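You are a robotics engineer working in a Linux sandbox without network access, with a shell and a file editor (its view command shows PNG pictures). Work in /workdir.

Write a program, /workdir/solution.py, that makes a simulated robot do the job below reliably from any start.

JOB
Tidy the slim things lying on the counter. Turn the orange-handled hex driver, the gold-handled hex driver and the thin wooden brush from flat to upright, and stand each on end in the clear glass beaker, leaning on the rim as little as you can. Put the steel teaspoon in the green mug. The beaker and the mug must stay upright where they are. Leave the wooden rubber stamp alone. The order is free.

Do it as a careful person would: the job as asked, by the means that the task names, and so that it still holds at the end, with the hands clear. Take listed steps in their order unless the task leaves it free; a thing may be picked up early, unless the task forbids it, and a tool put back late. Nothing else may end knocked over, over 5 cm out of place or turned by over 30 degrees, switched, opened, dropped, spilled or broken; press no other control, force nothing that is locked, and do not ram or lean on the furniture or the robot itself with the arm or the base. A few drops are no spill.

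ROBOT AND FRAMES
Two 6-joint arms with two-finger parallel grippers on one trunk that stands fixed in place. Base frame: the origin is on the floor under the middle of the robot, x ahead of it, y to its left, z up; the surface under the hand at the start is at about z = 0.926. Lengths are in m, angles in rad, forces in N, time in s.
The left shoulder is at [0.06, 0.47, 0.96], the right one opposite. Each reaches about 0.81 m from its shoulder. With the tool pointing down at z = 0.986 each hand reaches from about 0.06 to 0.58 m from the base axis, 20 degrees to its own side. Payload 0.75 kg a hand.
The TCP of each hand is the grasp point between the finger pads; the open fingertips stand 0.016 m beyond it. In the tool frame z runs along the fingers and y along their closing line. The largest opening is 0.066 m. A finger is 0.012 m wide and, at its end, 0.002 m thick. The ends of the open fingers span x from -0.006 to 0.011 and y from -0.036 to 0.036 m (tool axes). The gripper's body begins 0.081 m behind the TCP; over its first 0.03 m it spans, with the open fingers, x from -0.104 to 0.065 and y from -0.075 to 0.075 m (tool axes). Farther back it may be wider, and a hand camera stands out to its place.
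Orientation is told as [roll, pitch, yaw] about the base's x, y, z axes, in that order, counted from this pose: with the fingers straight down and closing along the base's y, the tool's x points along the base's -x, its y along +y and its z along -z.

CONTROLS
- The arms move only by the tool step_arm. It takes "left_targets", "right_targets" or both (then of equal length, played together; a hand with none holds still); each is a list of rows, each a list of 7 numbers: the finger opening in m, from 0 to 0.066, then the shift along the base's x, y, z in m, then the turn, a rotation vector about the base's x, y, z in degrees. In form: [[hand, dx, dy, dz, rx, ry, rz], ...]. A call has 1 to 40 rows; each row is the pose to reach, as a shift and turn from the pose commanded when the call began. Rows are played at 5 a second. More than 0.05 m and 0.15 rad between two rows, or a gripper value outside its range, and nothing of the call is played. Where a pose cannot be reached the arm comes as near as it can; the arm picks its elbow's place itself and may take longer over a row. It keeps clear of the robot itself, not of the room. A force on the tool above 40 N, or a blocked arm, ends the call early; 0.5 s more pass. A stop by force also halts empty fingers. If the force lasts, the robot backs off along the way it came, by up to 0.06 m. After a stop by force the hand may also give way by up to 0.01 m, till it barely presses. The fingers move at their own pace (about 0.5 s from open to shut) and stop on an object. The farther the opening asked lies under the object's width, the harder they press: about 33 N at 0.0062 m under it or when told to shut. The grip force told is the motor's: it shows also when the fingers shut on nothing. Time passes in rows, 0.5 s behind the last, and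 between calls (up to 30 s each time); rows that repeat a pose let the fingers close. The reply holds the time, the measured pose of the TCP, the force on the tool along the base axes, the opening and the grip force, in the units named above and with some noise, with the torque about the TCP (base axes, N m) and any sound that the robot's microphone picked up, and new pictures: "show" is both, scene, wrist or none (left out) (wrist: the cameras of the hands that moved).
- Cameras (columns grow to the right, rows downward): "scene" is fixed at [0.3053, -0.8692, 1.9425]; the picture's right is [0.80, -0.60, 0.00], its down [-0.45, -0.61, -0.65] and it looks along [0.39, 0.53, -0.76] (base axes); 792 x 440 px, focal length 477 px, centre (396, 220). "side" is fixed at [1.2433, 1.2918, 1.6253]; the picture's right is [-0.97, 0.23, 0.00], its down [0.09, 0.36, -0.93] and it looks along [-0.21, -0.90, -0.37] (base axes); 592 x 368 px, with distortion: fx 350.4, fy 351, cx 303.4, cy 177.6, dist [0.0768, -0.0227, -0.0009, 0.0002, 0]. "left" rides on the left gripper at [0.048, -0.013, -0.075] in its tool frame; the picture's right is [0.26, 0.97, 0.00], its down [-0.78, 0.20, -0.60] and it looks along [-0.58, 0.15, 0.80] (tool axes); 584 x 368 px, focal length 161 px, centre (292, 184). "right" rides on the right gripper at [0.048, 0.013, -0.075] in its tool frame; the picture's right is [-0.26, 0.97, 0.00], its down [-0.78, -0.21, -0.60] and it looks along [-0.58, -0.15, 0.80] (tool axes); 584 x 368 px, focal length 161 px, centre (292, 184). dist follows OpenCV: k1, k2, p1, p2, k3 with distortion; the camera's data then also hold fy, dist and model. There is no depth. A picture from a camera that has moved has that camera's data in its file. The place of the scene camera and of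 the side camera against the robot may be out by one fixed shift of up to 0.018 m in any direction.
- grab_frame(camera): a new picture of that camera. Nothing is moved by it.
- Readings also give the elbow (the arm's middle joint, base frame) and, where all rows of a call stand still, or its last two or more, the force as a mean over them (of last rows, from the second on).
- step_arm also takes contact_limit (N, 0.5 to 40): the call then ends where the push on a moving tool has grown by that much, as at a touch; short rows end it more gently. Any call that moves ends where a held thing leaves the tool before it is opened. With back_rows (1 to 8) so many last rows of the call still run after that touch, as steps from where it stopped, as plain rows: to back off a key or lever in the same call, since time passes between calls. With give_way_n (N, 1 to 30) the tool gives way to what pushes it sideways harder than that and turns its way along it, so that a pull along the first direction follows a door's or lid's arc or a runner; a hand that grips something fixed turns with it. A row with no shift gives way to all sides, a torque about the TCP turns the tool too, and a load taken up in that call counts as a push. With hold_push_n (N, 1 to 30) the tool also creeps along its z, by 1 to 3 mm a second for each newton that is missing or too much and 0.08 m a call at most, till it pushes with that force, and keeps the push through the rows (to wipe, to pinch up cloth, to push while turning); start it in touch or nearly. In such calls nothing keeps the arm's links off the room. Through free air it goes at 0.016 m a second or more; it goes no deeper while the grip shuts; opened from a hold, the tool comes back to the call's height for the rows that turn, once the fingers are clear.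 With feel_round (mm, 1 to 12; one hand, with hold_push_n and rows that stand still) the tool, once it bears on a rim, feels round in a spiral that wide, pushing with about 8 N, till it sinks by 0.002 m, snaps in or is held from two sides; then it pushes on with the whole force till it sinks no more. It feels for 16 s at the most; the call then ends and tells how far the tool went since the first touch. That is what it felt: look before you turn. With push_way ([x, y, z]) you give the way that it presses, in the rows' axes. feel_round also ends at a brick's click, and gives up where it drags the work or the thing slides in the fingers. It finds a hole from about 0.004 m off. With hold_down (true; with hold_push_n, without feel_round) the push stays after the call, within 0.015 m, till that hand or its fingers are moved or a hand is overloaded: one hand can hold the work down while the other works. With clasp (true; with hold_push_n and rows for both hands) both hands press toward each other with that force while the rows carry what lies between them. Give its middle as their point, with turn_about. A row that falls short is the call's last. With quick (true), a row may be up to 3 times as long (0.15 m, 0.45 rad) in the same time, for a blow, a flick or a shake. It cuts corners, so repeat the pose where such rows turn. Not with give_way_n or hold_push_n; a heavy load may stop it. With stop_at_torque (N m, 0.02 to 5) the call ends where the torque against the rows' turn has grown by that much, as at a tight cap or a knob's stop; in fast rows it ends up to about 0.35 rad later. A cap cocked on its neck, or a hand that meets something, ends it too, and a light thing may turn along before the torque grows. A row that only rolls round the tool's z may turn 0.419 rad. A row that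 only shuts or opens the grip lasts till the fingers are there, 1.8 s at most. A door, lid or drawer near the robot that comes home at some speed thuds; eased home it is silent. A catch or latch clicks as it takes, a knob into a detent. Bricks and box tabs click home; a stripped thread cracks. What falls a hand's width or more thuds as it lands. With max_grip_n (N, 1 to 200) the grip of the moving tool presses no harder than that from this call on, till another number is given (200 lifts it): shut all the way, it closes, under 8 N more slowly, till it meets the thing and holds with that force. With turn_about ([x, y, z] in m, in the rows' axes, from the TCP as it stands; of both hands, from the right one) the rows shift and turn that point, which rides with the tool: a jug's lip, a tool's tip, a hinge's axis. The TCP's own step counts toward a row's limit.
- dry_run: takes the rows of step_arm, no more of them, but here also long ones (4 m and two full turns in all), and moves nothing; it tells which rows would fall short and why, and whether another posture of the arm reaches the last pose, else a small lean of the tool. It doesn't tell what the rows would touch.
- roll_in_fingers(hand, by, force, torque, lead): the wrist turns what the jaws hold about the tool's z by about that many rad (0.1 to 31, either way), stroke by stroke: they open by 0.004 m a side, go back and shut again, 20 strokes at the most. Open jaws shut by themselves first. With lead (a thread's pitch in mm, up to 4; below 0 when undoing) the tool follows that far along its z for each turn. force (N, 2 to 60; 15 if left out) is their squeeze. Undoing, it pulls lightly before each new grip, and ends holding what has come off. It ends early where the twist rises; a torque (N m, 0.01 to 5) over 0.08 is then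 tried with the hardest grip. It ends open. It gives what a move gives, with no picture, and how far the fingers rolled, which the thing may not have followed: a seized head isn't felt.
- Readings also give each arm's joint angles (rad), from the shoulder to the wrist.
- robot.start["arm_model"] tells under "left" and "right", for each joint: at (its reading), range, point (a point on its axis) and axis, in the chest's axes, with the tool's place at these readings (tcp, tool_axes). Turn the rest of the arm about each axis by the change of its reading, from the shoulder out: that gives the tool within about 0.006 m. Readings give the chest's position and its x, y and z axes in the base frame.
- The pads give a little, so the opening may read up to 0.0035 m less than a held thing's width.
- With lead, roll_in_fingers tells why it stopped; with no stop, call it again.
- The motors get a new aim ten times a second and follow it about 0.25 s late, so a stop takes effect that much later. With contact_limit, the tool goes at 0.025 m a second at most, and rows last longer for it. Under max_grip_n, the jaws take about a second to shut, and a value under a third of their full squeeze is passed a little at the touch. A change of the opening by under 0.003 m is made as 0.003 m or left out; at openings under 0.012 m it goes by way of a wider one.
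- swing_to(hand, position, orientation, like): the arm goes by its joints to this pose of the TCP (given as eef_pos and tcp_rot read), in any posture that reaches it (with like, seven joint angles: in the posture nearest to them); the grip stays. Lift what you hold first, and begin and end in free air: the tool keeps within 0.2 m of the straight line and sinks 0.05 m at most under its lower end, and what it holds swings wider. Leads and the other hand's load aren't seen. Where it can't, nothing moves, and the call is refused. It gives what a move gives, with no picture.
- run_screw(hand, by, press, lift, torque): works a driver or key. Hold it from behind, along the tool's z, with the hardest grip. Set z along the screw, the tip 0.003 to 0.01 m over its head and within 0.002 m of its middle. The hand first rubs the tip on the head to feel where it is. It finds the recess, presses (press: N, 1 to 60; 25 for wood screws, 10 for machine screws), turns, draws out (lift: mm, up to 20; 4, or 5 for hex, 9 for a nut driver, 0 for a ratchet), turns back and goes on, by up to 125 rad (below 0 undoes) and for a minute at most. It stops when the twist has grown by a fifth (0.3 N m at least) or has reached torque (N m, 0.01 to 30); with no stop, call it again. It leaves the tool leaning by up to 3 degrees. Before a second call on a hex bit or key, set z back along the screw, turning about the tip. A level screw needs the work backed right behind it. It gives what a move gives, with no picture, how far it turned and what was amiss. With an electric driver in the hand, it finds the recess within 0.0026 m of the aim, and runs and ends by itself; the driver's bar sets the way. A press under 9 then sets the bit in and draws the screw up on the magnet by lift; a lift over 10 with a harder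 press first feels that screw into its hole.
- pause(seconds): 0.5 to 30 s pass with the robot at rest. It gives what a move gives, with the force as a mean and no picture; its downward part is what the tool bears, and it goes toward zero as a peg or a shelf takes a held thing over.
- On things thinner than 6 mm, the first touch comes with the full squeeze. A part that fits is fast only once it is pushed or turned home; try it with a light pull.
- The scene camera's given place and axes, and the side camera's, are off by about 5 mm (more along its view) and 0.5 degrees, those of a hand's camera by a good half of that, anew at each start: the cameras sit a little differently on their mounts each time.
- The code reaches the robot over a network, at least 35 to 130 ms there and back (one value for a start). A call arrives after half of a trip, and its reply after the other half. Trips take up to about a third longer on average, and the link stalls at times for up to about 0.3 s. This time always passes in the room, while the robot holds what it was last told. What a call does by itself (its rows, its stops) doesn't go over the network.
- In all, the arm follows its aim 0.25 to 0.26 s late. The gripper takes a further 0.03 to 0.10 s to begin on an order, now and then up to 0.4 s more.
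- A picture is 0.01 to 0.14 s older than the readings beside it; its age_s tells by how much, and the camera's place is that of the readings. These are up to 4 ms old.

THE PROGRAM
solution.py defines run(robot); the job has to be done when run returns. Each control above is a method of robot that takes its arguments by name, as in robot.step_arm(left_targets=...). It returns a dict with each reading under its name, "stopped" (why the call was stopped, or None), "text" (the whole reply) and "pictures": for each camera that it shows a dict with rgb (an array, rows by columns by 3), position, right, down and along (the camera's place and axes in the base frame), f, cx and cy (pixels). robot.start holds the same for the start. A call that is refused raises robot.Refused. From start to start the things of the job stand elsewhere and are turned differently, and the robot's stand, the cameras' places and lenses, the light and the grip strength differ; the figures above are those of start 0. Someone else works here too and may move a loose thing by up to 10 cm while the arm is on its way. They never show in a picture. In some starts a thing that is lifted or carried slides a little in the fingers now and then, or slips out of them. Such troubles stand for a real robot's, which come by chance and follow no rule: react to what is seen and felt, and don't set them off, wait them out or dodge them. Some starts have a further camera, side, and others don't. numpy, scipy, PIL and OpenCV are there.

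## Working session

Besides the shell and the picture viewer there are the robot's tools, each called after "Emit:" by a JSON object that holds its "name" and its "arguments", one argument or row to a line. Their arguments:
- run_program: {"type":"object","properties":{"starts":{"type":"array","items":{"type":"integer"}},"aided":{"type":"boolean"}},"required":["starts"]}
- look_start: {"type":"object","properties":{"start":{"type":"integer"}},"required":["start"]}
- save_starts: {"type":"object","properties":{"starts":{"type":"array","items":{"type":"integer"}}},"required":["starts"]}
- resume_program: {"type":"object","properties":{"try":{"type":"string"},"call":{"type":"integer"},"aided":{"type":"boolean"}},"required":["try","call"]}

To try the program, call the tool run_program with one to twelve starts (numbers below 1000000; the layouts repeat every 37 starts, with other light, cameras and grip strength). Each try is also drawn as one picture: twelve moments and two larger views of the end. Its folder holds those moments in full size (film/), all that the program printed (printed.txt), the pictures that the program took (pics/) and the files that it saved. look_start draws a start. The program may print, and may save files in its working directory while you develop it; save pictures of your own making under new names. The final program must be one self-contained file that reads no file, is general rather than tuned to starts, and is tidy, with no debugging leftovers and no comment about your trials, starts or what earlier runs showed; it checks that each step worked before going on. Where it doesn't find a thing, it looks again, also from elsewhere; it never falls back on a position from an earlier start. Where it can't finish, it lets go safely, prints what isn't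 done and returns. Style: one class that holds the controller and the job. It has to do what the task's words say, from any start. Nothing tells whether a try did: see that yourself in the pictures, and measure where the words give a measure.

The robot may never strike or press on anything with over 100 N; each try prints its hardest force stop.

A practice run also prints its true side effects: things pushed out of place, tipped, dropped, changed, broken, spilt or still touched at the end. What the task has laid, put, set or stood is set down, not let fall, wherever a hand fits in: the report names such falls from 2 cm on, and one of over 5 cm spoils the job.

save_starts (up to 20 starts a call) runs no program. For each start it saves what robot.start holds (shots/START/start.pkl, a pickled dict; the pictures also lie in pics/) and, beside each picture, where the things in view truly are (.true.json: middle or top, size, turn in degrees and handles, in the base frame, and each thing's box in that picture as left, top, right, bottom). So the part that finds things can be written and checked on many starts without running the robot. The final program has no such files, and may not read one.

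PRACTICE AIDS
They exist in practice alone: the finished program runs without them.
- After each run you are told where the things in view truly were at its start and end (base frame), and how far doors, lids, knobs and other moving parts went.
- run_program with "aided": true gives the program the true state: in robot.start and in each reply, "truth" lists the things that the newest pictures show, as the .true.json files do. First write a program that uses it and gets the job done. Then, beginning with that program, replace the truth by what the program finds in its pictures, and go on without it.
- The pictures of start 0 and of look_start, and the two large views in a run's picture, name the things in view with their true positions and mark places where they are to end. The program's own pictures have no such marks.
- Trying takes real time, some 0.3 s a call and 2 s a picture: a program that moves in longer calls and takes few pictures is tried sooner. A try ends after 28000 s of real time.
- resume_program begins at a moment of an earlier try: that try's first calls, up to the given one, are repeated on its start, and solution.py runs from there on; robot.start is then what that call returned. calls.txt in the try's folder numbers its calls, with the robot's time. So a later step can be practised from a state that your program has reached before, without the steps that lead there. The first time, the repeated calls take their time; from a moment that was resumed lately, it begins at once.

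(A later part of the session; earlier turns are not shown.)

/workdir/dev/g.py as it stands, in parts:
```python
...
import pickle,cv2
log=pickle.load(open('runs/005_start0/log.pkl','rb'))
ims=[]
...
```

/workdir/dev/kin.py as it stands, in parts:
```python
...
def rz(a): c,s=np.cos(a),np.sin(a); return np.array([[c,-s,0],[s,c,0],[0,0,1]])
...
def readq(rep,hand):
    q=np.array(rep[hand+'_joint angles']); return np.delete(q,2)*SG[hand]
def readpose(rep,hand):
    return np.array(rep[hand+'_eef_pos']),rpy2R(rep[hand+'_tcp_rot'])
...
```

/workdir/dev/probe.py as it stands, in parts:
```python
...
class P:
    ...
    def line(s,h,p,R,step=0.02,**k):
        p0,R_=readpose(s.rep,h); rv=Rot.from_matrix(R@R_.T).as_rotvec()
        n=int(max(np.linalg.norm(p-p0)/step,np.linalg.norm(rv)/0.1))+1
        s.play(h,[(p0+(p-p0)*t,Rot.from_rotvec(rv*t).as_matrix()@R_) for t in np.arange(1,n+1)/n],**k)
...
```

View /workdir/dev/a.png

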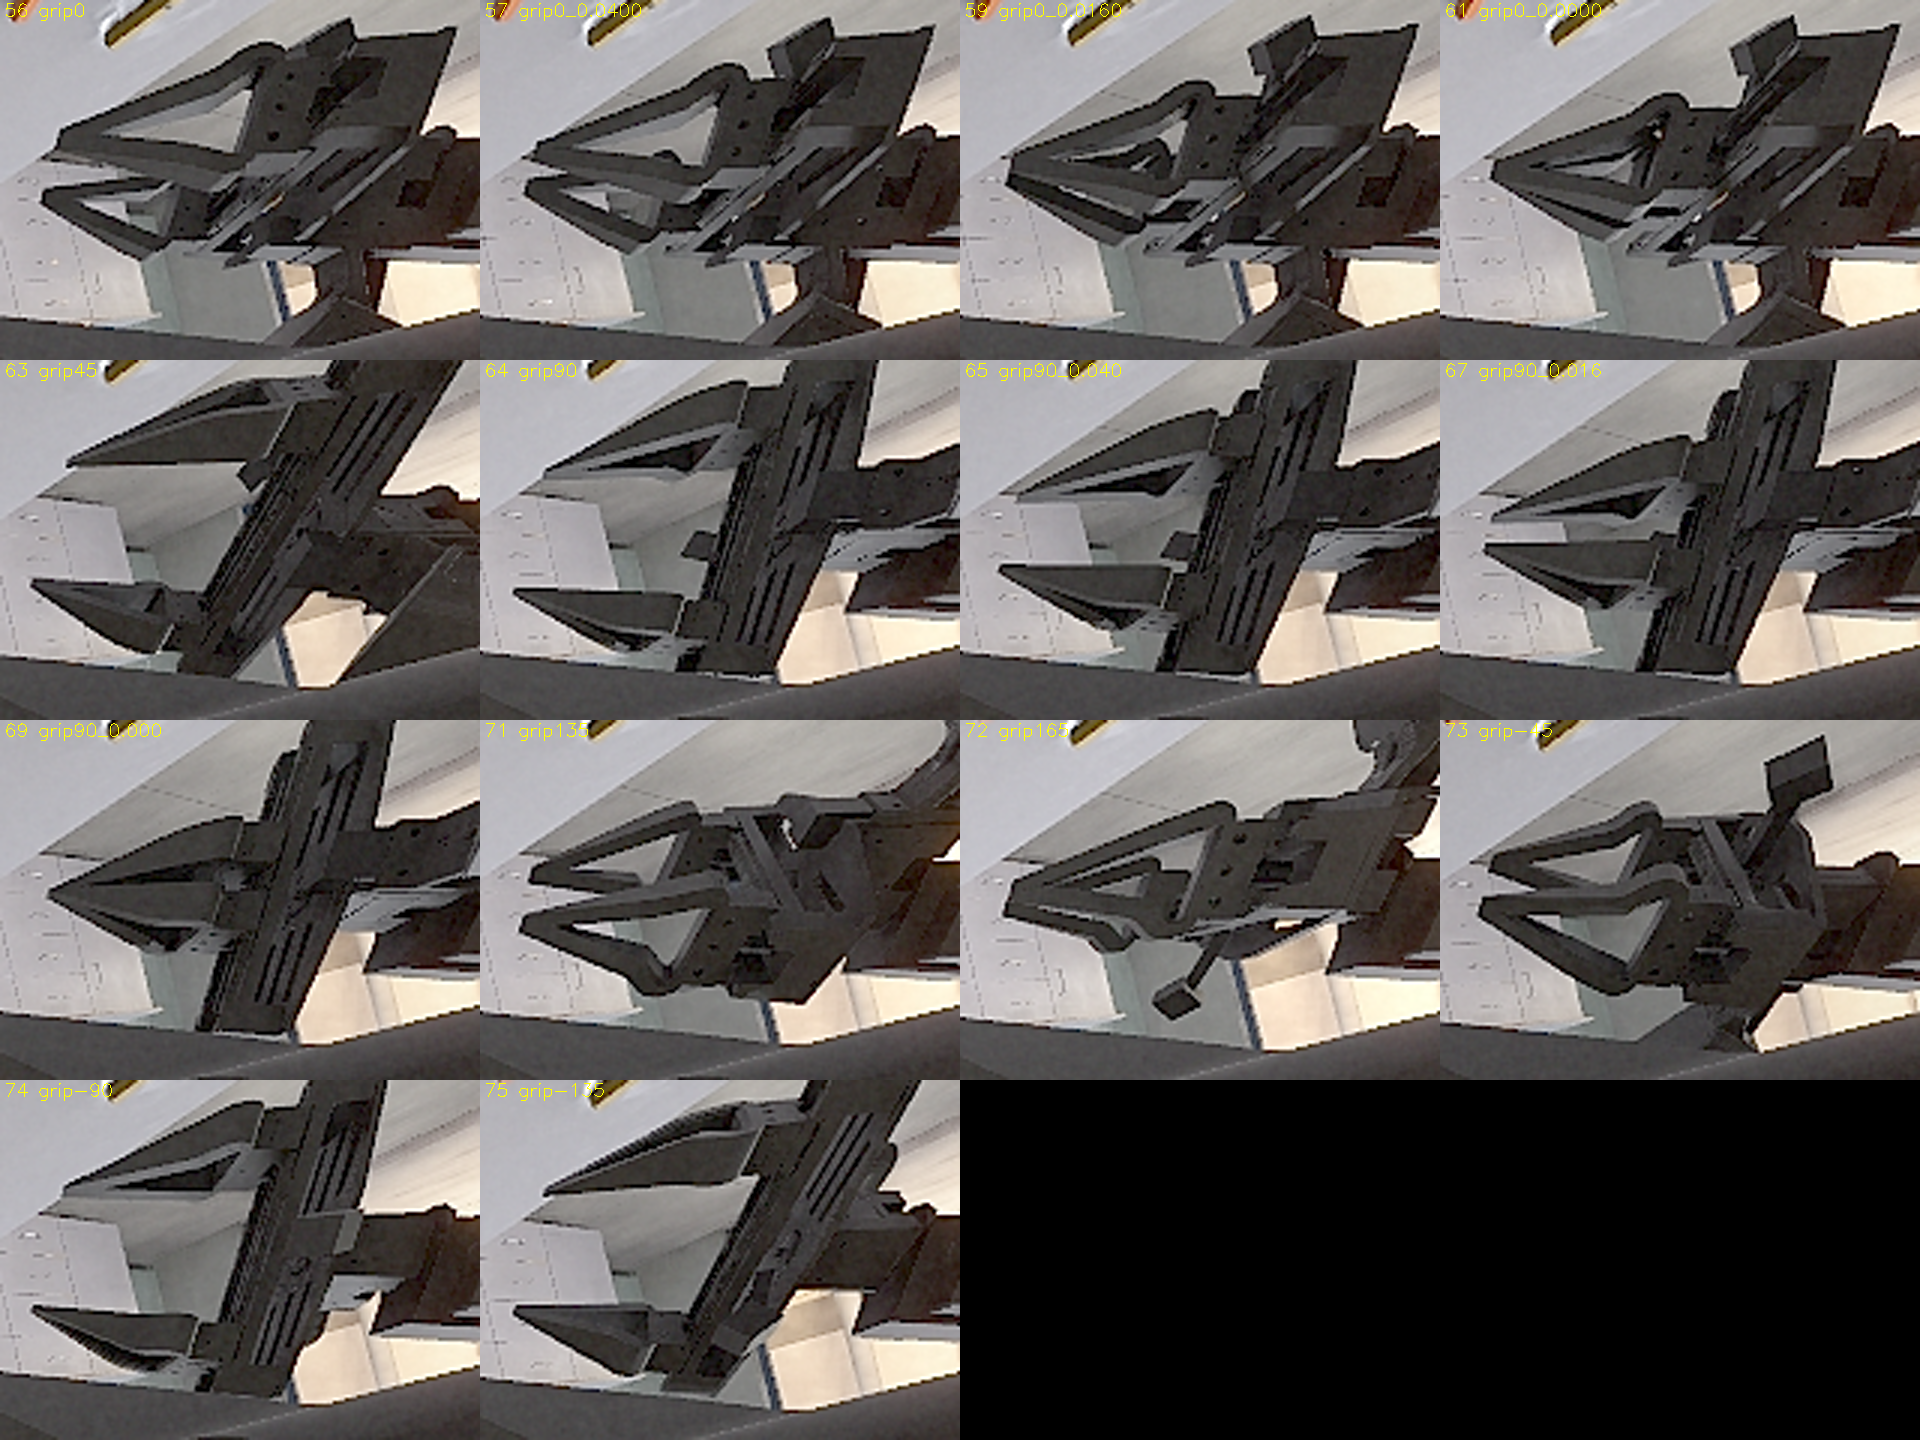

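```bash
cd /workdir; cat > dev/g2.py <<'E'
import sys; sys.path.insert(0,'dev')
from kin import *
import pickle,cv2
log=pickle.load(open('runs/005_start0/log.pkl','rb'))
ims=[]
for i in [14,58,60,62]:
    l=log[i]; c=l['pic']; print(l['tag'],l['rep']['left_grip_width'])
    im=(255*(c['rgb']/255.)**0.5).astype(np.uint8)
    im=cv2.resize(im[100:],None,fx=1.6,fy=1.6,interpolation=cv2.INTER_CUBIC)
    for x in range(0,584,50): cv2.line(im,(int(x*1.6),0),(int(x*1.6),8),(255,0,0)); cv2.putText(im,str(x),(int(x*1.6),20),0,0.4,(255,0,0))
    for y in range(100,368,50): cv2.line(im,(0,int((y-100)*1.6)),(8,int((y-100)*1.6)),(255,0,0)); cv2.putText(im,str(y),(10,int((y-100)*1.6)+4),0,0.4,(255,0,0))
    ims.append(im)
cv2.imwrite('dev/a.png',np.vstack([np.hstack(ims[i:i+2]) for i in range(0,len(ims),2)])[...,::-1])
E
python3 dev/g2.py
```

```text
cal 0.0659
own0.040000 0.04
own0.016000 0.0158
own0.000000 0.0
```

View /workdir/dev/a.png

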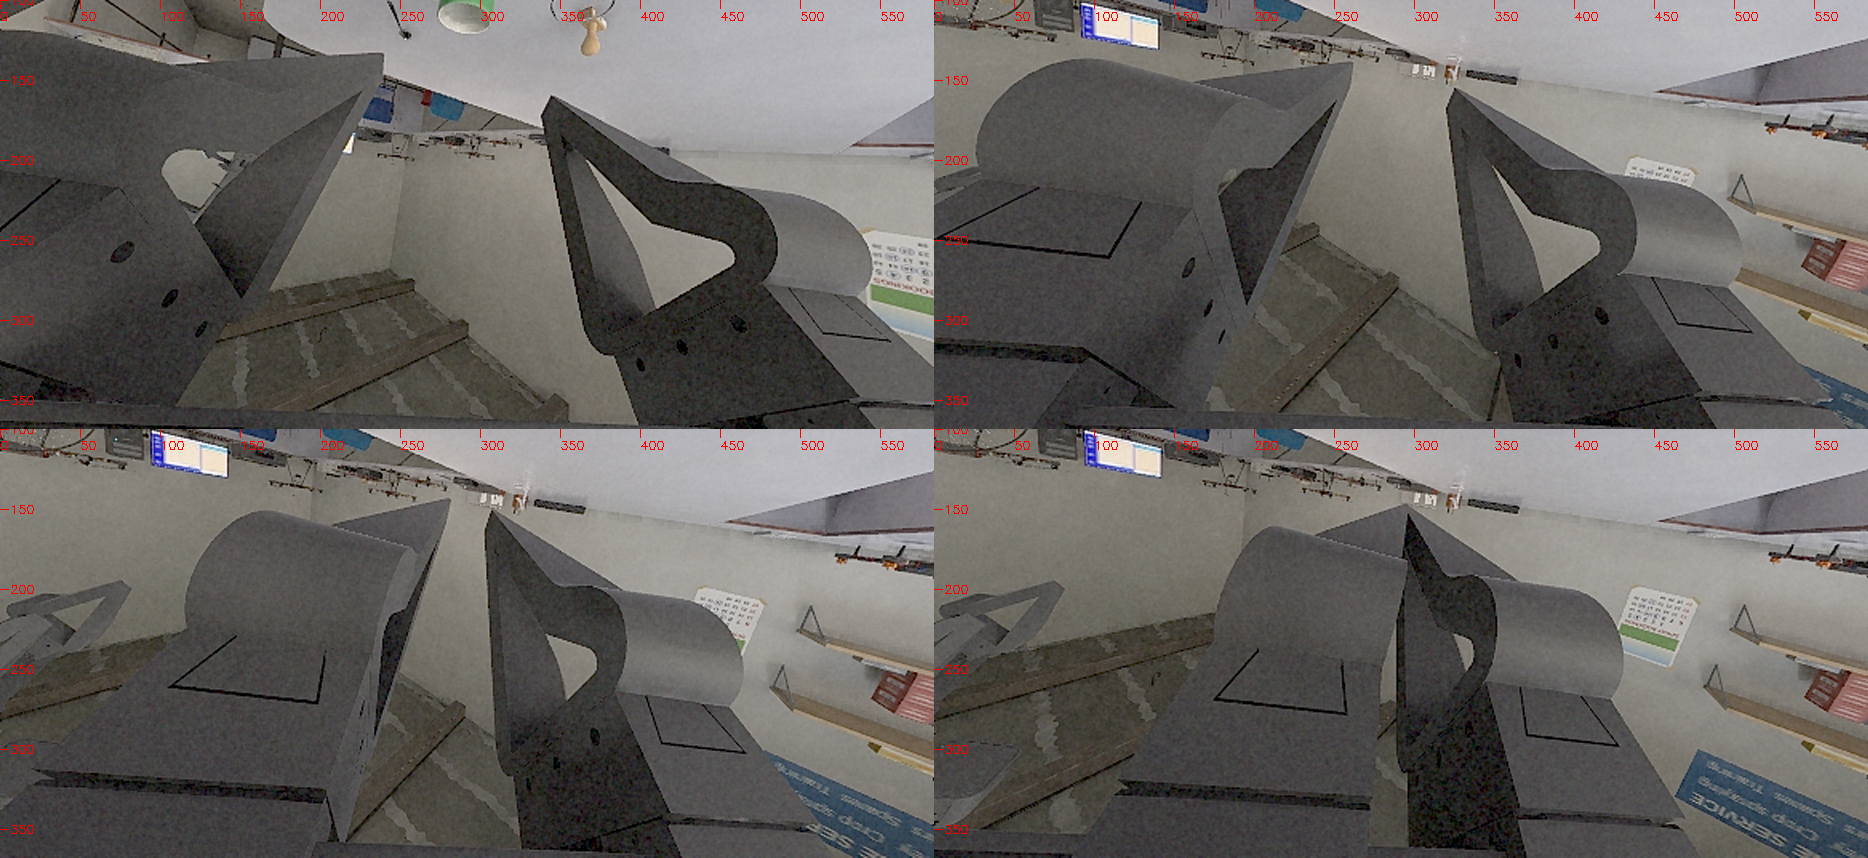

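```bash
cd /workdir; cat > dev/g3.py <<'E'
import numpy as np
from scipy.optimize import least_squares
C=np.array([0.048,-0.013,-0.075]); A=np.array([[0.256,0.9666,0],[-0.7755,0.2054,-0.597],[-0.577,0.153,0.8023]])
def px(X,Y):
    t=(X>934)+2*(Y>429); X-=934*(X>934); Y-=429*(Y>429)
    return [0.0659,0.04,0.0158,0][t],np.array([X/1.6,Y/1.6+100])
def pr(P):
    d=A@(P-C); return np.array([292,184])+161.4*d[:2]/d[2]
V={'tiptop':[(1,552,96),(1,1454,88),(1,493,510),(-1,383,53),(-1,1352,62),(-1,449,499)],
'tiplow':[(1,541,116),(1,1447,108),(1,485,530),(-1,383,72)],
'bottom':[(1,600,352),(1,1490,350),(1,505,775),(-1,255,298)],
'kink':[(1,668,178),(1,1540,168),(1,555,585),(1,1447,578)],
'bulge':[(1,777,240),(1,1636,230),(1,626,645),(1,1497,635)],
'base':[(1,765,285),(1,1621,275),(1,617,693),(1,1487,684),(-1,120,188),(-1,1194,207)],
'obase':[(1,868,297),(1,1735,288),(1,733,707),(1,1613,698),(-1,186,630),(-1,1214,642)],
'obase2':[(1,1833,402),(1,815,828),(1,1680,820),(-1,33,770),(-1,1120,780)],
'ibase2':[(1,851,392),(1,1697,392),(1,670,818),(1,1545,812),(-1,1086,348),(-1,325,790),(-1,1369,797)],
'low2':[(1,640,425),(1,1510,420),(1,524,842),(-1,180,402)],
'tipback':[(1,715,183),(1,1605,175),(1,618,590),(1,1518,581),(-1,1200,78),(-1,332,524),(-1,1312,536)]}
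for k,v in V.items():
    def f(x):
        r=[]
        for s,X,Y in v:
            w,u=px(X,Y); r+=list(pr(np.array([x[0],s*(w/2+x[1]),x[2]]))-u)
        return r
    o=least_squares(f,[0,0,-0.02]); print(k,np.round(o.x*1000,1),np.round(np.abs(o.fun).max(),1))
E
python3 dev/g3.py
```

```text
tiptop [ 6.6  1.8 23. ] 1.5
tiplow [-2.4  1.3 22.2] 2.7
bottom [-19.8   6.  -55.4] 10.7
kink [ 20.9   3.  -38.4] 2.3
bulge [ 26.3   5.2 -54.9] 2.1
base [ 18.8   8.8 -56.9] 9.8
obase [ 19.9  27.  -57.5] 7.3
obase2 [ 18.4  27.9 -69.2] 10.0
ibase2 [ 18.2   9.  -69.1] 7.1
low2 [-20.3   8.7 -67.6] 3.3
tipback [ 18.8  23.2 -31.7] 4.6
```

```bash
cd /workdir; cat > dev/vis0.py <<'E'
import sys; sys.path.insert(0,'/workdir/dev')
from kin import *
import pickle,cv2
from scipy.optimize import least_squares
from scipy.ndimage import map_coordinates, uniform_filter1d
TABLE=0.926
class Cam:
    def __init__(s,c):
        s.c=c; s.p=np.array(c['position']); A=np.array([c['right'],c['down'],c['along']]).T; s.A=Rot.from_matrix(A).as_matrix()
    def moved(s,dp,rv,about=None):
        o=Cam.__new__(Cam); o.c=s.c; M=Rot.from_rotvec(rv).as_matrix(); about=s.p if about is None else about
        o.p=about+M@(s.p-about)+dp; o.A=M@s.A; return o
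    def proj(s,P):
        d=(np.asarray(P)-s.p)@s.A; z=np.maximum(d[...,2],1e-3); x=d[...,0]/z; y=d[...,1]/z; c=s.c
        if 'dist' in c:
            k1,k2,p1,p2,k3=c['dist']; r2=x*x+y*y; g=1+k1*r2+k2*r2**2+k3*r2**3
            x,y=x*g+2*p1*x*y+p2*(r2+2*x*x),y*g+p1*(r2+2*y*y)+2*p2*x*y
        return np.stack([c['cx']-.5+c['f']*x,c['cy']-.5+c.get('fy',c['f'])*y],-1)
FING=np.array([[7,0,22],[7,3,22],[-4,0,22],[-4,3,22],[21,0,-36],[20,23,-32],[-16,0,-34],[-16,23,-34],[26,3,-50],[26,27,-50],[-21,5,-56],[-21,27,-56],[20,8,-70],[20,29,-70],[-21,8,-70],[-21,29,-70]])/1000
def fingermask(cam,p,R,w,grow=6):
    m=np.zeros((368,584),np.uint8)
    for sg in (1,-1):
        P=(FING+[0,w/2,0])*[1,sg,1]; u=cam.proj(P@R.T+p)
        for k in (0,4,8): cv2.fillConvexPoly(m,cv2.convexHull(np.int32(u[k:k+8])),1)
    m[345:]=1
    return cv2.dilate(m,np.ones((2*grow+1,2*grow+1),np.uint8))>0
def feats(rgb):
    L=np.log(rgb.astype(np.float32)+12)
    return dict(dark=-L[...,2],warm=L[...,0]-L[...,2],green=L[...,1]-(L[...,0]+L[...,2])/2,lum=-L.mean(2))
def unit(v): return v/np.linalg.norm(v,axis=-1,keepdims=True)
DIM=dict(hl=0.082,rim=0.0345,rimz=0.094,mugr=0.039,bh=0.11)
def probes(name,x,eye):
    """list of (P,D,halfwidth(0=edge),feature)"""
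    out=[]
    if name in('driver','brush','spoon'):
        B,a=x[:3],x[3:]
        def bar(ss,r,f):
            for s in ss:
                P=B+s*a; out.append((P,unit(np.cross(a,P-eye)),r,f))
        def end(s,r,sg,f):
            P=B+s*a; v=unit(P-eye); n=unit(v-(v@a)*a)
            if np.cross(v,n)@np.cross(v,sg*a)<0: n=-n
            out.append((P+r*n,unit(sg*a-(sg*a@v)*v),0,f))
        if name=='driver':
            bar(np.linspace(0.012,0.07,5),0.0088,'warm'); bar(np.linspace(0.097,0.158,5),0.0017,'dark')
            end(0,0.008,-1,'warm'); end(0.165,0.0015,1,'dark')
        if name=='brush':
            bar(np.linspace(0.01,0.1,7),0.0055,'warm'); end(0,0.004,-1,'warm'); end(0.159,0.002,1,'warm')
        if name=='spoon':
            bar(np.linspace(0.01,0.08,6),0.0035,'dark'); end(0,0.0,-1,'dark')
    if name=='beaker':
        for t in np.linspace(0,2*np.pi,20,endpoint=False):
            e=np.array([np.cos(t),np.sin(t),0]); P=np.array([x[0],x[1],TABLE+DIM['rimz']])+DIM['rim']*e
            D=unit(np.cross(np.cross([0,0,1],e),P-eye)); out.append((P,D*np.sign(D@e),0.001,'lum'))
    return out
def measure(F,mask,cam,pr,rng,shift=np.zeros(2)):
    res=[]
    for P,D,r,f in pr:
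        u=cam.proj(P); d=(cam.proj(P+1e-3*D)-u)/1e-3
        n=unit(d); h=max(r*np.linalg.norm(d),0.6); u=u+shift
        if (P-cam.p)@cam.A[:,2]<0.03: res.append(None); continue
        ext=rng+h+3; t=np.arange(-np.ceil(ext),np.ceil(ext)+.01,0.25); q=u+t[:,None]*n
        if q.min()<0 or q[:,0].max()>mask.shape[1]-1 or q[:,1].max()>mask.shape[0]-1 or mask[np.int32(q[:,1]),np.int32(q[:,0])].any(): res.append(None); continue
        tg=np.array([-n[1],n[0]])
        v=np.mean([map_coordinates(F[f],(q+k*tg).T[::-1],order=1,mode='nearest') for k in ((-1,0,1) if r else (-.4,0,.4))],0)
        cs=np.concatenate([[0],np.cumsum(v)])*.25; tt=np.concatenate([t-.125,[t[-1]+.125]])
        o=np.arange(-rng,rng+.01,0.1); I=lambda a,b:(np.interp(o+b,tt,cs)-np.interp(o+a,tt,cs))/(b-a)
        if r: 
            c=I(-h,h); l=I(-h-2,-h); rr=I(h,h+2); sc=c-(l+rr)/2; good=np.minimum(c-l,c-rr)
        else: sc=good=I(-2,0)-I(0,2)
        k=np.argmax(sc); res.append((u+o[k]*n,n,good[k],0<k<len(o)-1))
    return res
def things(truth):
    out=[]
    for t in truth:
        C=np.array(t['centre']); yaw=np.radians(t['yaw']); n=t['name']
        if n=='hex driver': a=rz(yaw)[:,1]; out.append(('driver',np.r_[C-a*0.0825,a]))
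        if n=='lacquer brush': a=rz(yaw)[:,0]; out.append(('brush',np.r_[C-a*0.0795,a]))
        if n=='teaspoon': a=rz(yaw)[:,0]; out.append(('spoon',np.r_[C-a*0.07,a]))
        if n=='lab beaker': out.append(('beaker',C-rz(yaw)@[0.002,0,0]))
    return out
def fitview(l,objs,init=None):
    c=l['pic']; cam0=Cam(c); h=l['cam']; p,R=readpose(l['rep'],h); F=feats(c['rgb'])
    mask=fingermask(cam0,p,R,l['rep'][h+'_grip_width'])
    # coarse: rotation search on blurred darkness
    pts=np.array([q[0] for n,x in objs for q in probes(n,x,cam0.p) if q[2]])
    dk=F['dark']-cv2.medianBlur(np.uint8(np.clip(F['dark']*60+340,0,255)),21)/60+340/60
    dk=np.clip(dk,0,0.6); dk[mask]=0.05
    x=np.zeros(6) if init is None else init.copy()
    for sig,span,n in ((3,0.1,11),(1.5,0.025,7)):
        S=cv2.GaussianBlur(dk.astype(np.float32),(0,0),sig); best=None
        for rv in np.stack(np.meshgrid(*[np.linspace(-span,span,n)]*3),-1).reshape(-1,3):
            u=cam0.moved(x[:3],x[3:]+rv,p).proj(pts); v=map_coordinates(S,u.T[::-1],order=1,cval=0.05).sum()
            if best is None or v>best[0]: best=(v,rv)
        x[3:]+=best[1]
    for rng in (6,4,2,1.5):
        cam=cam0.moved(x[:3],x[3:],p); M=[]
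        for oi,(n,o) in enumerate(objs):
            pr=probes(n,o,cam.p)
            for q,m in zip(pr,measure(F,mask,cam,pr,rng)):
                if m and m[3] and m[2]>0.12: M.append((q[0],m[0],m[1],oi,q[2]))
        if len(M)<15: return None
        P=np.array([m[0] for m in M]); U=np.array([m[1] for m in M]); N=np.array([m[2] for m in M])
        f=lambda x:np.r_[((cam0.moved(x[:3],x[3:],p).proj(P)-U)*N).sum(1)/0.5,x[:3]/0.02,x[3:]/0.1]
        o=least_squares(f,x,loss='cauchy',x_scale=0.01); x=o.x
    cov=np.linalg.inv(o.jac.T@o.jac)
    return dict(x=x,M=M,rms=np.median(np.abs(o.fun[:-6]))*0.5,sd=np.sqrt(np.diag(cov)),cam=cam0.moved(x[:3],x[3:],p),mask=mask,p=p,R=R,q=readq(l['rep'],h),hand=h,cam0=cam0)
if __name__=='__main__':
    for run in sys.argv[1:]:
        log=pickle.load(open(f'runs/{run}/log.pkl','rb')); objs=things([t for t in {(t['name'],tuple(t['centre'])):t for l in log for t in l['truth']}.values()])
        ims=[]; out=[]
        for i,l in enumerate(log):
            if l['tag']!='cal': continue
            r=fitview(l,objs)
            if r is None: print(i,'fail'); continue
            out.append(r); r['i']=i
            print(i,l['cam'][0],len(r['M']),'%.2f'%r['rms'],'dp',np.round(r['x'][:3]*1e3,1),'rv',np.round(np.degrees(r['x'][3:]),1),'tool',np.round(np.degrees(r['R'].T@r['x'][3:]),1),'sd',np.round(r['sd'][:3].max()*1e3,1),np.round(np.degrees(r['sd'][3:].max()),1),'q',np.round(r['q'],1))
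        pickle.dump((out,objs),open(f'dev/fit_{run}.pkl','wb'))
E
python3 dev/vis0.py 005_start0
```

```text
4 l 31 0.22 dp [13.1  9.8  8.1] rv [ 4.8  4.1 -3.4] tool [4.2 4.8 3.3] sd 5.8 0.8 q [-0.7 -0.2  1.2 -0.   1.4  0.5]
5 l 28 0.25 dp [-0.8  3.8 -1.4] rv [ 2.6  3.2 -3. ] tool [-0.3  4.3  2.8] sd 1.5 0.5 q [-0.3  0.   1.4 -0.2  1.3 -0. ]
6 l 36 0.27 dp [ 3.8  3.1 -5.5] rv [ 4.1  3.4 -1.7] tool [1.7 4.5 3. ] sd 1.2 0.3 q [-0.4 -0.2  1.7 -0.   0.7  0.4]
7 l 25 0.17 dp [  2.5  15.3 -10.8] rv [ 2.8  1.7 -1.8] tool [-0.8  2.5  2.7] sd 3.1 0.7 q [-0.7 -0.4  1.7  0.2  1.2 -0.5]
8 l 25 0.21 dp [ 2.6 -0.6 15.9] rv [ 2.9  5.8 -1.6] tool [ 2.7 -5.9  1.6] sd 2.5 0.3 q [-0.4 -0.3  1.3 -0.   1.9  2.7]
9 l 28 0.16 dp [14.7  1.5  2. ] rv [ 4.1  1.9 -3. ] tool [1.8 5.1 0.8] sd 3.2 0.7 q [-0.7  0.3  0.6 -0.5  1.6  0.3]
10 l 27 0.19 dp [10.3  8.5  7.1] rv [ 5.8  3.5 -3.4] tool [3.8 5.6 3.3] sd 3.9 0.7 q [-0.8 -0.4  1.6 -0.   1.   0.4]
11 l 23 0.11 dp [ -5.8   4.8 -12.8] rv [ 3.7  1.4 -1.9] tool [-0.2  3.   3.2] sd 4.9 0.7 q [-0.5 -0.6  1.6  0.1  1.4  0.1]
12 l 30 0.27 dp [ 3.5  0.4 -1.7] rv [ 5.   3.  -1.4] tool [0.8 5.3 2.7] sd 2.6 0.6 q [-0.6 -0.1  1.5 -0.   1.   0.3]
13 l 37 0.23 dp [-0.3  0.  -0.5] rv [ 3.4  1.7 -3.5] tool [2.9 3.5 2.5] sd 2.8 0.4 q [-0.3 -0.4  1.6 -0.6  1.3  0.8]
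14 l 34 0.21 dp [10.   3.4  1.4] rv [ 5.8  2.3 -2.3] tool [1.1 5.9 2.7] sd 2.4 0.4 q [-1.  -0.3  1.6  0.   1.   0. ]
15 l 40 0.20 dp [3.5 0.8 0.4] rv [ 4.2  2.7 -3. ] tool [1.5 5.  2.5] sd 1.5 0.3 q [-0.4  0.   1.1 -0.3  1.3  0.4]
16 l 48 0.20 dp [ 7.4  3.  -0.3] rv [ 4.3  3.6 -1.9] tool [ 2.1 -5.1  2. ] sd 0.8 0.2 q [-0.8  0.2  1.  -0.   1.4  2.7]
17 l 44 0.21 dp [3.2 1.8 4.1] rv [ 3.7  4.  -2.3] tool [ 2.2 -4.9  2.4] sd 1.5 0.3 q [-0.5 -0.2  1.4 -0.1  1.5  2.8]
18 l 33 0.12 dp [6.  4.8 1.1] rv [ 3.9  3.2 -2.3] tool [-1.2  4.9  2.4] sd 2.0 0.5 q [-0.8  0.2  0.9  0.   1.7 -0.3]
19 l 26 0.34 dp [ 4.1  1.9 -4.4] rv [ 4.8  2.4 -3.5] tool [0.5 5.8 2.7] sd 1.4 0.5 q [-0.8 -0.1  1.7 -0.3  0.5 -0. ]
20 l 20 0.10 dp [-4.2 11.9 -3.8] rv [ 1.7  1.7 -2.8] tool [0.8 2.3 2.8] sd 5.6 1.1 q [-0.5  0.4  0.8 -0.   1.6  0.2]
21 l 45 0.18 dp [5.1 5.3 0.7] rv [ 4.2  2.9 -1. ] tool [-1.8  4.4  2.1] sd 2.7 0.5 q [-0.9 -0.1  1.1  0.2  1.6 -0.4]
22 l 35 0.26 dp [14.7  2.6  6.1] rv [ 6.2  4.  -3.4] tool [2.  7.1 3.3] sd 2.5 0.4 q [-0.8 -0.2  1.4 -0.   1.2  0.1]
23 l 35 0.22 dp [ 5.2 -1.2  1.9] rv [ 4.4  2.3 -4.9] tool [2.4 6.  2.5] sd 1.6 0.4 q [-0.6 -0.1  1.6 -0.6  0.9  0.5]
24 l 21 0.11 dp [ 1.5  3.3 -8.3] rv [ 3.6  2.5 -2. ] tool [1.2 3.7 2.9] sd 3.0 0.8 q [-0.5 -0.3  1.9 -0.   0.7  0.4]
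25 l 32 0.27 dp [ 8.8  8.3 -1.8] rv [ 5.4  2.4 -0.8] tool [-0.7  5.1  3. ] sd 2.0 0.4 q [-0.9 -0.4  1.8  0.3  0.7 -0.3]
26 l 43 0.18 dp [ 0.5 -1.6  6.2] rv [ 2.9  4.3 -2.1] tool [-1.7  4.6  2.7] sd 3.6 0.6 q [-0.3 -0.2  0.9  0.   2.  -0.2]
27 l 28 0.21 dp [16.1 -3.8  3.4] rv [ 4.7  3.7 -0.7] tool [ 3.3 -5.  -0.4] sd 5.0 1.4 q [-0.9 -0.1  1.5 -0.2  0.8  2.6]
28 l 32 0.18 dp [ 6.8  4.7 -3.8] rv [ 5.5  2.1 -2.3] tool [0.3 5.6 2.8] sd 1.6 0.4 q [-0.9 -0.2  1.8  0.   0.5 -0.1]
29 l 25 0.17 dp [ 8.5 -0.4  8.2] rv [ 3.1  4.5 -4.1] tool [-2.4 -6.2  1.7] sd 2.5 0.5 q [-0.2 -0.3  1.6 -0.5  1.4 -2.7]
30 r 42 0.30 dp [ 3.1 -6.1  3.8] rv [ 0.8 -1.2  0.1] tool [ 1.1  0.9 -0.3] sd 2.1 0.3 q [ 0.9 -0.2  1.7  0.   1.2 -2.1]
31 r 40 0.24 dp [ 3.9 -3.3 -5.8] rv [ 0.4 -0.3 -0.1] tool [-0.3 -0.4 -0. ] sd 3.1 0.4 q [ 0.6 -0.5  2.1  0.8  0.4 -0. ]
32 r 50 0.24 dp [ 4.9 -3.9 -2.8] rv [ 0.9  0.1 -0.3] tool [-0.5 -0.2  0.8] sd 2.5 0.5 q [ 0.6 -0.4  1.5  0.   1.2  0.5]
33 r 40 0.30 dp [-1.7 -0.8 -3.1] rv [ 0.1 -0.6 -0.6] tool [-0.  -0.8  0.3] sd 1.9 0.5 q [ 0.5 -0.1  1.6  0.4  1.2  0.4]
34 r 52 0.38 dp [ 6.7 -0.8  3.9] rv [ 1.4  0.5 -0.7] tool [1.  0.1 1.2] sd 1.6 0.4 q [ 0.8  0.1  1.1 -0.   1.4 -2.5]
35 fail
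36 r 43 0.23 dp [0.7 2.  1.6] rv [ 0.8 -1.4 -0.5] tool [0.8 1.4 0. ] sd 1.2 0.4 q [ 0.8 -0.3  1.9  0.1  0.8 -2.2]
37 r 39 0.13 dp [ 6.5 -4.2 -0.8] rv [ 1.3  0.2 -1.1] tool [0.6 1.1 1.2] sd 3.2 0.6 q [ 0.6 -0.6  1.8  0.6  0.7 -2.5]
38 r 41 0.21 dp [ 3.2 -3.7 -1.3] rv [ 0.8  0.1 -0. ] tool [-0.6 -0.3  0.5] sd 2.2 0.5 q [ 0.7 -0.2  1.5 -0.   1.1  0.2]
39 r 50 0.15 dp [ 2.   1.3 -0.8] rv [ 0.3 -0.6 -1.2] tool [0.2 1.3 0.5] sd 1.8 0.4 q [ 0.5 -0.3  1.7  0.5  1.  -2.6]
40 r 53 0.23 dp [ 3.1 -2.9 -5.8] rv [ 0.7 -0.3 -1. ] tool [-0.2 -0.5  1.1] sd 2.6 0.4 q [ 0.4  0.3  0.3 -0.   2.2  0.2]
41 r 35 0.23 dp [ 1.7 -4.3 -2. ] rv [ 1.4  0.3 -0.4] tool [-1.1  0.4  0.9] sd 1.4 0.3 q [ 0.8  0.3  0.9 -0.4  1.8  0.7]
42 r 27 0.17 dp [ 5.2 -1.8 -0.2] rv [ 0.4 -0.6  0.1] tool [ 0.1 -0.7 -0.1] sd 8.0 1.2 q [ 0.7 -0.5  1.9  0.   0.9 -0.2]
43 r 38 0.15 dp [ 5.1 -9.6  2. ] rv [-0.1 -0.6 -0.6] tool [ 0.3  0.8 -0. ] sd 3.6 0.5 q [ 0.3  0.   1.3  0.7  1.4 -2.3]
44 r 35 0.17 dp [ 5.8  4.2 -3.9] rv [ 0.2 -1.4 -0.1] tool [ 0.4  1.3 -0.1] sd 1.5 0.3 q [ 0.4 -0.4  1.7  0.   1.5 -2.6]
45 r 45 0.28 dp [ 3.8  0.2 -0.7] rv [ 1.1 -0.8 -0.3] tool [0.9 1.  0.2] sd 1.2 0.3 q [ 0.7  0.3  1.   0.2  1.2 -2.5]
46 r 29 0.27 dp [ 3.7 -1.1 -5.3] rv [ 0.4  0.3 -0.5] tool [-0.3  0.2  0.6] sd 2.2 0.3 q [ 0.4 -0.   1.2 -0.   1.8  0.4]
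47 r 37 0.12 dp [ 4.2 -6.   0.8] rv [ 0.1 -0.5 -1. ] tool [0.5 1.  0.3] sd 4.8 0.6 q [ 0.3 -0.3  1.4  0.6  1.3 -2.2]
48 r 43 0.19 dp [ 6.2 -1.5 -1.3] rv [ 0.6 -0.1  1.1] tool [-1.2 -0.3 -0.3] sd 1.6 0.3 q [ 0.7 -0.3  1.9 -0.1  0.6  0.2]
49 r 51 0.20 dp [ 6.3 -6.2 -5.2] rv [ 1.1  0.3 -0.2] tool [-1.  -0.1  0.7] sd 2.3 0.4 q [0.7 0.3 0.7 0.4 1.5 0.7]
50 r 46 0.29 dp [ 1.5 -4.6  0. ] rv [1.2 0.2 0.6] tool [-1.2  0.5  0.3] sd 1.6 0.5 q [0.9 0.2 1.1 0.  1.  1.1]
51 r 56 0.28 dp [ 1.1 -1.1 -6.3] rv [ 0.3  0.2 -1.2] tool [-0.2 -0.3  1.2] sd 3.0 0.6 q [0.3 0.3 0.7 0.4 1.9 0.5]
52 r 58 0.24 dp [4.2 0.8 0. ] rv [ 0.7 -0.8 -0.8] tool [0.4 1.1 0.8] sd 3.5 0.6 q [ 0.6 -0.1  1.2 -0.   1.6 -2.5]
53 r 39 0.19 dp [ 0.7 -5.3 -6.2] rv [ 0.1 -0.3 -0.7] tool [ 0.5 -0.7 -0. ] sd 3.2 0.4 q [ 0.5  0.1  1.2  1.   1.2 -0.2]
54 r 54 0.25 dp [3.4 1.  2.7] rv [ 1.1 -0.5 -0.4] tool [0.4 1.  0.6] sd 2.2 0.4 q [ 0.8 -0.5  1.8 -0.   1.  -2.7]
55 r 36 0.22 dp [ 3.2 -8.3 -2.2] rv [-0.4 -0.3 -0.7] tool [ 0.1  0.8 -0.2] sd 5.6 0.6 q [ 0.2 -0.2  1.7  1.1  0.9 -2.5]
```

```bash
cd /workdir; python3 dev/vis0.py 005_start10 | cut -c1-100 | awk 'NR%3==0'; cat > dev/errfit.py <<'E'
import sys; sys.path.insert(0,'/workdir/dev')
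from vis0 import *
import vis0
sys.modules['__main__'].Cam=Cam
def chain(h,q):
    B=rz(q[0]); e=SH[h]+L1*(B@ry(q[1]+OFF))[:,2]; F=B@ry(q[1]+q[2]); w=e+L2*F[:,2]
    G=F@rz(q[3]); R=G@ry(q[4])@rz(q[5]); p=w+L3*R[:,2]
    ax=np.array([[0,0,1],B[:,1],B[:,1],F[:,2],G[:,1],R[:,2]]); pt=np.array([SH[h],SH[h],e,w,w,w])
    masses=[(0.8,(SH[h]+e)/2,1),(0.8,(e+w)/2,2),(0.7,w+0.09*R[:,2]-0.015*R[:,0],5)]
    tau=np.array([sum(ax[j]@np.cross(c-pt[j],[0,0,-9.8*m]) for m,c,k in masses if j<=k) for j in range(6)])
    return ax,pt,p,R,tau
blocks=dict(off=(6,0.06),grav=(6,0.02),mountp=(3,0.003),mountr=(3,0.01),tcprot=(6,0.06),worldp=(3,0.01),toolr=(3,0.05),worldr=(3,0.05),gravrot=(6,0.03))
def model(r,P):
    ax,pt,p,R,tau=r['ch']; dq=P.get('off',0)+P.get('grav',np.zeros(6))*tau
    p1,R1=fk(r['hand'],r['q']+dq); 
    M=R1@R.T; dp=p1-p+P.get('worldp',0)
    rv=(P.get('tcprot',np.zeros(6))+P.get('gravrot',np.zeros(6))*tau)@ax+R@P.get('toolr',np.zeros(3))+P.get('worldr',0)
    M=Rot.from_rotvec(rv).as_matrix()@M
    cam=r['cam0'].moved(dp,Rot.from_matrix(M).as_rotvec(),r['p'])
    return cam.moved(M@R@P.get('mountp',np.zeros(3)),M@R@P.get('mountr',np.zeros(3)))
def unpack(x,names):
    P={};k=0
    for n in names: P[n]=x[k:k+blocks[n][0]]*blocks[n][1]; k+=blocks[n][0]
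    return P
if __name__=='__main__':
  for run in sys.argv[1:]:
    out,objs=pickle.load(open(f'dev/fit_{run}.pkl','rb'))
    for h in SH:
        V=[r for r in out if r['hand']==h and r['rms']<0.4]
        for r in V: r['ch']=chain(h,r['q']); r['P']=np.array([m[0] for m in r['M']]); r['U']=np.array([m[1] for m in r['M']]); r['N']=np.array([m[2] for m in r['M']])
        for names in (['off'],['off','mountp','mountr'],['off','grav','mountp','mountr'],['off','worldp','mountp','mountr'],['tcprot','worldp','mountp','mountr'],['off','tcprot','mountp','mountr'],['off','grav','tcprot','gravrot','worldp','mountp','mountr']):
            def f(x):
                P=unpack(x,names); return np.concatenate([((model(r,P).proj(r['P'])-r['U'])*r['N']).sum(1) for r in V]+[x])
            o=least_squares(f,np.zeros(sum(blocks[n][0] for n in names)),loss='soft_l1'); n=len(o.x)
            print(run,h,'med %.2f'%np.median(np.abs(o.fun[:-n])),'rms %.2f'%np.sqrt(np.mean(o.fun[:-n]**2)),' '.join(f"{k}{np.round(v*(1000 if k in('mountp','worldp') else 57.3),1).tolist()}" for k,v in unpack(o.x,names).items()))
E
python3 dev/errfit.py 005_start0 005_start10
```

```text
6 l 24 0.15 dp [-24.5   0.4   3.5] rv [-1.8  0.5  2.7] tool [-0.8 -1.3 -2.9] sd 2.8 0.5 q [-0.8 -0. 
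9 l 27 0.12 dp [-0.7  3.  10.8] rv [-1.9  1.9  3. ] tool [ 0.7  1.6 -3.6] sd 5.9 1.1 q [-0.2  0.   0
12 l 23 0.19 dp [-17.1   8.4   0.7] rv [-2.5 -0.2  2. ] tool [-0.5 -1.5 -2.8] sd 2.5 0.5 q [-0.6 -0.
15 l 19 0.14 dp [-12.9  -6.3  -8.8] rv [-0.4 -2.6  4. ] tool [-3.1 -1.8 -3.2] sd 2.4 0.6 q [-0.6 -0.
18 l 17 0.14 dp [-13.7  -4.6   8.1] rv [-0.3  0.2  3.1] tool [-1.5  0.7 -2.7] sd 3.6 0.6 q [-0.4  0.
21 fail
24 l 19 0.12 dp [ 4.1  2.2 -9.4] rv [-3.6  2.5  1.6] tool [ 1.3  0.5 -4.4] sd 4.5 0.9 q [-0.6 -0.4  
27 l 16 0.10 dp [8.6 8.8 8. ] rv [-2.4  2.7  2.9] tool [-1.  -2.1 -4. ] sd 9.7 1.5 q [-0.8 -0.3  1.7
30 r 44 0.29 dp [-5.5 -2.4  3.4] rv [ 0.3  0.5 -0.8] tool [0.3 0.1 0.9] sd 4.1 0.7 q [ 0.6 -0.3  1.5
33 r 41 0.13 dp [-4.9 -0.6  2.1] rv [ 0.2 -0.4 -0.4] tool [-0.2  0.6  0.2] sd 2.0 0.3 q [ 0.8 -0.1  
36 r 35 0.18 dp [-2.2 -1.8  6.7] rv [ 0.1  1.2 -0.8] tool [0.1 0.9 1.2] sd 4.5 0.8 q [ 0.7 -0.2  1.6
39 r 34 0.10 dp [-2.   1.3  0.5] rv [0.5 1.  0.1] tool [-0.3  0.6  0.9] sd 3.9 0.6 q [ 0.7 -0.3  1.9
42 r 47 0.22 dp [-0.9 -2.   1.9] rv [ 0.4  0.3 -0.6] tool [ 0.1 -0.1  0.8] sd 3.7 0.5 q [ 0.6 -0.2  
45 r 45 0.15 dp [-1.8 -2.5  3.2] rv [ 0.4  0.3 -0.4] tool [0.  0.  0.7] sd 3.4 0.5 q [ 0.7 -0.5  1.7
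48 r 36 0.21 dp [-2.3 -6.8 -0.3] rv [ 0.7  0.3 -0.3] tool [-0.5  0.2  0.6] sd 6.8 0.9 q [ 0.7 -0.1  
51 r 32 0.11 dp [-1.2 -2.6  0.7] rv [ 0.9  0.8 -1.1] tool [ 0.4 -0.1  1.6] sd 4.0 0.6 q [ 0.9  0.1  
54 r 49 0.18 dp [-5.6 -2.7  2.4] rv [ 0.2  0.3 -0.7] tool [0.2 0.  0.8] sd 3.8 0.7 q [ 0.7 -0.3  1.5
005_start0 left med 0.73 rms 1.31 off[0.5, 1.0, -1.3, 0.2, 3.9, 3.0]
005_start0 left med 0.69 rms 1.26 off[0.5, 1.3, -1.5, 0.2, 3.9, 3.0] mountp[-1.7, 0.6, -1.5] mountr[0.1, 0.3, -0.0]
005_start0 left med 0.54 rms 0.99 off[0.5, 3.7, -4.0, 0.1, 4.8, 2.8] grav[0.0, -0.3, 0.3, -0.9, -0.9, 1.1] mountp[-0.5, 0.6, -6.6] mountr[0.1, 0.2, 0.1]
005_start0 left med 0.49 rms 0.92 off[0.1, 0.9, -0.3, 0.3, 3.9, 2.7] worldp[7.8, -2.4, 7.5] mountp[-1.0, 1.0, -1.7] mountr[0.1, 0.2, 0.0]
005_start0 left med 0.64 rms 1.11 tcprot[-0.3, -0.4, -0.4, 0.3, 5.6, -4.2] worldp[4.8, 3.3, -3.6] mountp[2.7, 4.6, -2.1] mountr[-0.2, -0.1, 6.5]
005_start0 left med 0.64 rms 0.98 off[0.4, 1.1, -1.0, 0.7, 1.3, 8.4] tcprot[-0.0, -0.4, -0.4, -0.5, 4.1, -5.7] mountp[1.5, -0.5, -3.2] mountr[-0.1, -0.2, 0.1]
005_start0 left med 0.40 rms 0.71 off[0.3, 1.4, -1.9, 0.0, 3.2, 7.5] grav[0.0, 0.1, 0.4, -1.0, 0.4, -0.2] tcprot[-0.5, 0.8, 0.8, 0.4, 1.5, -5.4] gravrot[-0.0, -0.2, -0.2, 2.2, -1.0, -0.2] worldp[5.5, 0.1, 11.9] mountp[0.6, -0.8, -0.6] mountr[-0.2, -0.0, 0.1]
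005_start0 right med 1.19 rms 1.93 off[0.3, -0.3, 0.6, -0.8, -1.4, 0.8]
005_start0 right med 0.57 rms 0.91 off[0.4, -0.2, 0.4, -0.8, -1.1, 0.6] mountp[1.8, -2.2, -1.0] mountr[-0.0, 0.3, 0.1]
005_start0 right med 0.51 rms 0.82 off[0.4, -0.7, 1.4, -0.7, -1.3, 0.6] grav[0.0, 0.0, -0.2, 0.7, 0.3, -0.8] mountp[1.5, -2.5, 0.9] mountr[0.0, 0.3, 0.1]
005_start0 right med 0.47 rms 0.80 off[0.0, -0.3, -0.2, -0.8, -0.9, 0.4] worldp[-3.5, 2.3, -7.1] mountp[1.4, -2.6, -2.0] mountr[-0.1, 0.3, 0.1]
005_start0 right med 0.51 rms 0.85 tcprot[0.4, 0.0, 0.0, -1.1, -1.5, 0.8] worldp[-1.1, 1.3, -1.8] mountp[1.3, -2.8, -1.7] mountr[-0.1, 0.3, -0.0]
005_start0 right med 0.56 rms 0.87 off[0.3, -0.0, 0.1, -0.5, -0.1, -0.3] tcprot[0.1, 0.1, 0.1, -0.4, -1.4, 1.0] mountp[1.3, -2.5, -0.8] mountr[-0.0, 0.3, 0.1]
005_start0 right med 0.45 rms 0.75 off[0.1, -0.4, 2.0, -1.1, -0.7, 9.6] grav[-0.0, -0.0, -0.6, -0.4, 0.2, -0.2] tcprot[-0.2, -1.4, -1.4, 0.4, 0.2, -9.3] gravrot[-0.0, 0.1, 0.8, 0.7, -1.0, -0.7] worldp[-1.3, 4.1, -8.2] mountp[1.5, -2.4, -3.4] mountr[-0.0, 0.3, 0.1]
005_start10 left med 1.42 rms 2.05 off[0.1, -1.6, 1.2, -0.3, 0.2, -3.5]
005_start10 left med 0.57 rms 1.13 off[-0.0, -0.1, -0.1, -0.3, 0.5, -3.4] mountp[0.5, 1.8, -6.8] mountr[0.4, 0.4, -0.1]
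005_start10 left med 0.57 rms 1.07 off[-0.0, -0.6, 0.8, -0.3, 0.2, -3.4] grav[0.0, 0.1, -0.2, -0.2, -0.1, 1.4] mountp[0.0, 2.2, -6.9] mountr[0.4, 0.5, -0.1]
005_start10 left med 0.55 rms 1.02 off[-0.3, -0.2, -0.7, -0.3, 0.5, -3.4] worldp[-1.0, 4.9, -6.3] mountp[0.2, 2.1, -6.4] mountr[0.4, 0.4, -0.2]
005_start10 left med 0.57 rms 1.12 tcprot[-0.0, -0.0, -0.0, -0.5, 0.2, -3.3] worldp[-2.8, 1.9, 1.9] mountp[-0.5, 1.4, -5.3] mountr[0.3, 0.5, -0.2]
005_start10 left med 0.52 rms 1.08 off[0.0, 0.3, -0.7, -0.3, 1.6, -4.7] tcprot[0.1, 0.2, 0.2, -0.0, -1.7, 1.4] mountp[0.1, 2.0, -6.6] mountr[0.4, 0.4, -0.1]
005_start10 left med 0.51 rms 0.95 off[-0.3, -0.1, -2.5, -0.8, 0.8, -3.5] grav[-0.0, -0.0, 0.3, -2.4, -0.9, 0.5] tcprot[0.1, 0.8, 0.8, 0.6, -0.3, 0.2] gravrot[-0.0, 0.0, -0.2, 1.6, -0.7, 1.3] worldp[-0.3, 5.5, -14.9] mountp[-0.0, 2.6, -9.9] mountr[0.5, 0.6, -0.2]
005_start10 right med 0.68 rms 0.95 off[0.3, -0.7, 0.3, -0.4, 0.3, 1.1]
005_start10 right med 0.31 rms 0.56 off[0.2, 0.1, -0.4, -0.2, 0.6, 1.0] mountp[1.2, 0.1, -3.3] mountr[0.1, 0.1, -0.0]
005_start10 right med 0.29 rms 0.54 off[0.2, -0.6, 0.2, -0.2, 0.3, 0.9] grav[0.0, 0.0, -0.0, 0.4, 0.3, 0.0] mountp[1.5, -0.3, -0.6] mountr[0.1, -0.0, 0.0]
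005_start10 right med 0.28 rms 0.51 off[0.1, -0.3, -0.7, -0.2, 0.7, 0.8] worldp[-0.3, 0.5, -8.2] mountp[1.1, 0.0, -4.4] mountr[0.1, 0.1, 0.0]
005_start10 right med 0.34 rms 0.56 tcprot[0.1, -0.4, -0.4, -0.2, 0.9, 0.9] worldp[-2.4, -0.4, 0.8] mountp[1.1, 0.2, -3.3] mountr[0.1, 0.1, -0.0]
005_start10 right med 0.29 rms 0.54 off[0.1, 0.1, -0.4, -0.1, 1.0, 1.5] tcprot[0.0, -0.1, -0.1, -0.1, -0.5, -0.6] mountp[0.9, 0.1, -3.1] mountr[0.1, 0.1, -0.0]
005_start10 right med 0.28 rms 0.50 off[0.2, -0.6, 0.5, -0.4, 0.3, 0.7] grav[-0.0, 0.0, -0.2, -0.1, 0.3, -0.1] tcprot[-0.1, -0.5, -0.5, 0.2, 0.6, -0.1] gravrot[0.0, -0.0, 0.2, 0.2, -0.4, -0.2] worldp[-0.3, 1.0, -6.8] mountp[1.1, 0.1, -4.5] mountr[0.1, 0.1, 0.0]
```

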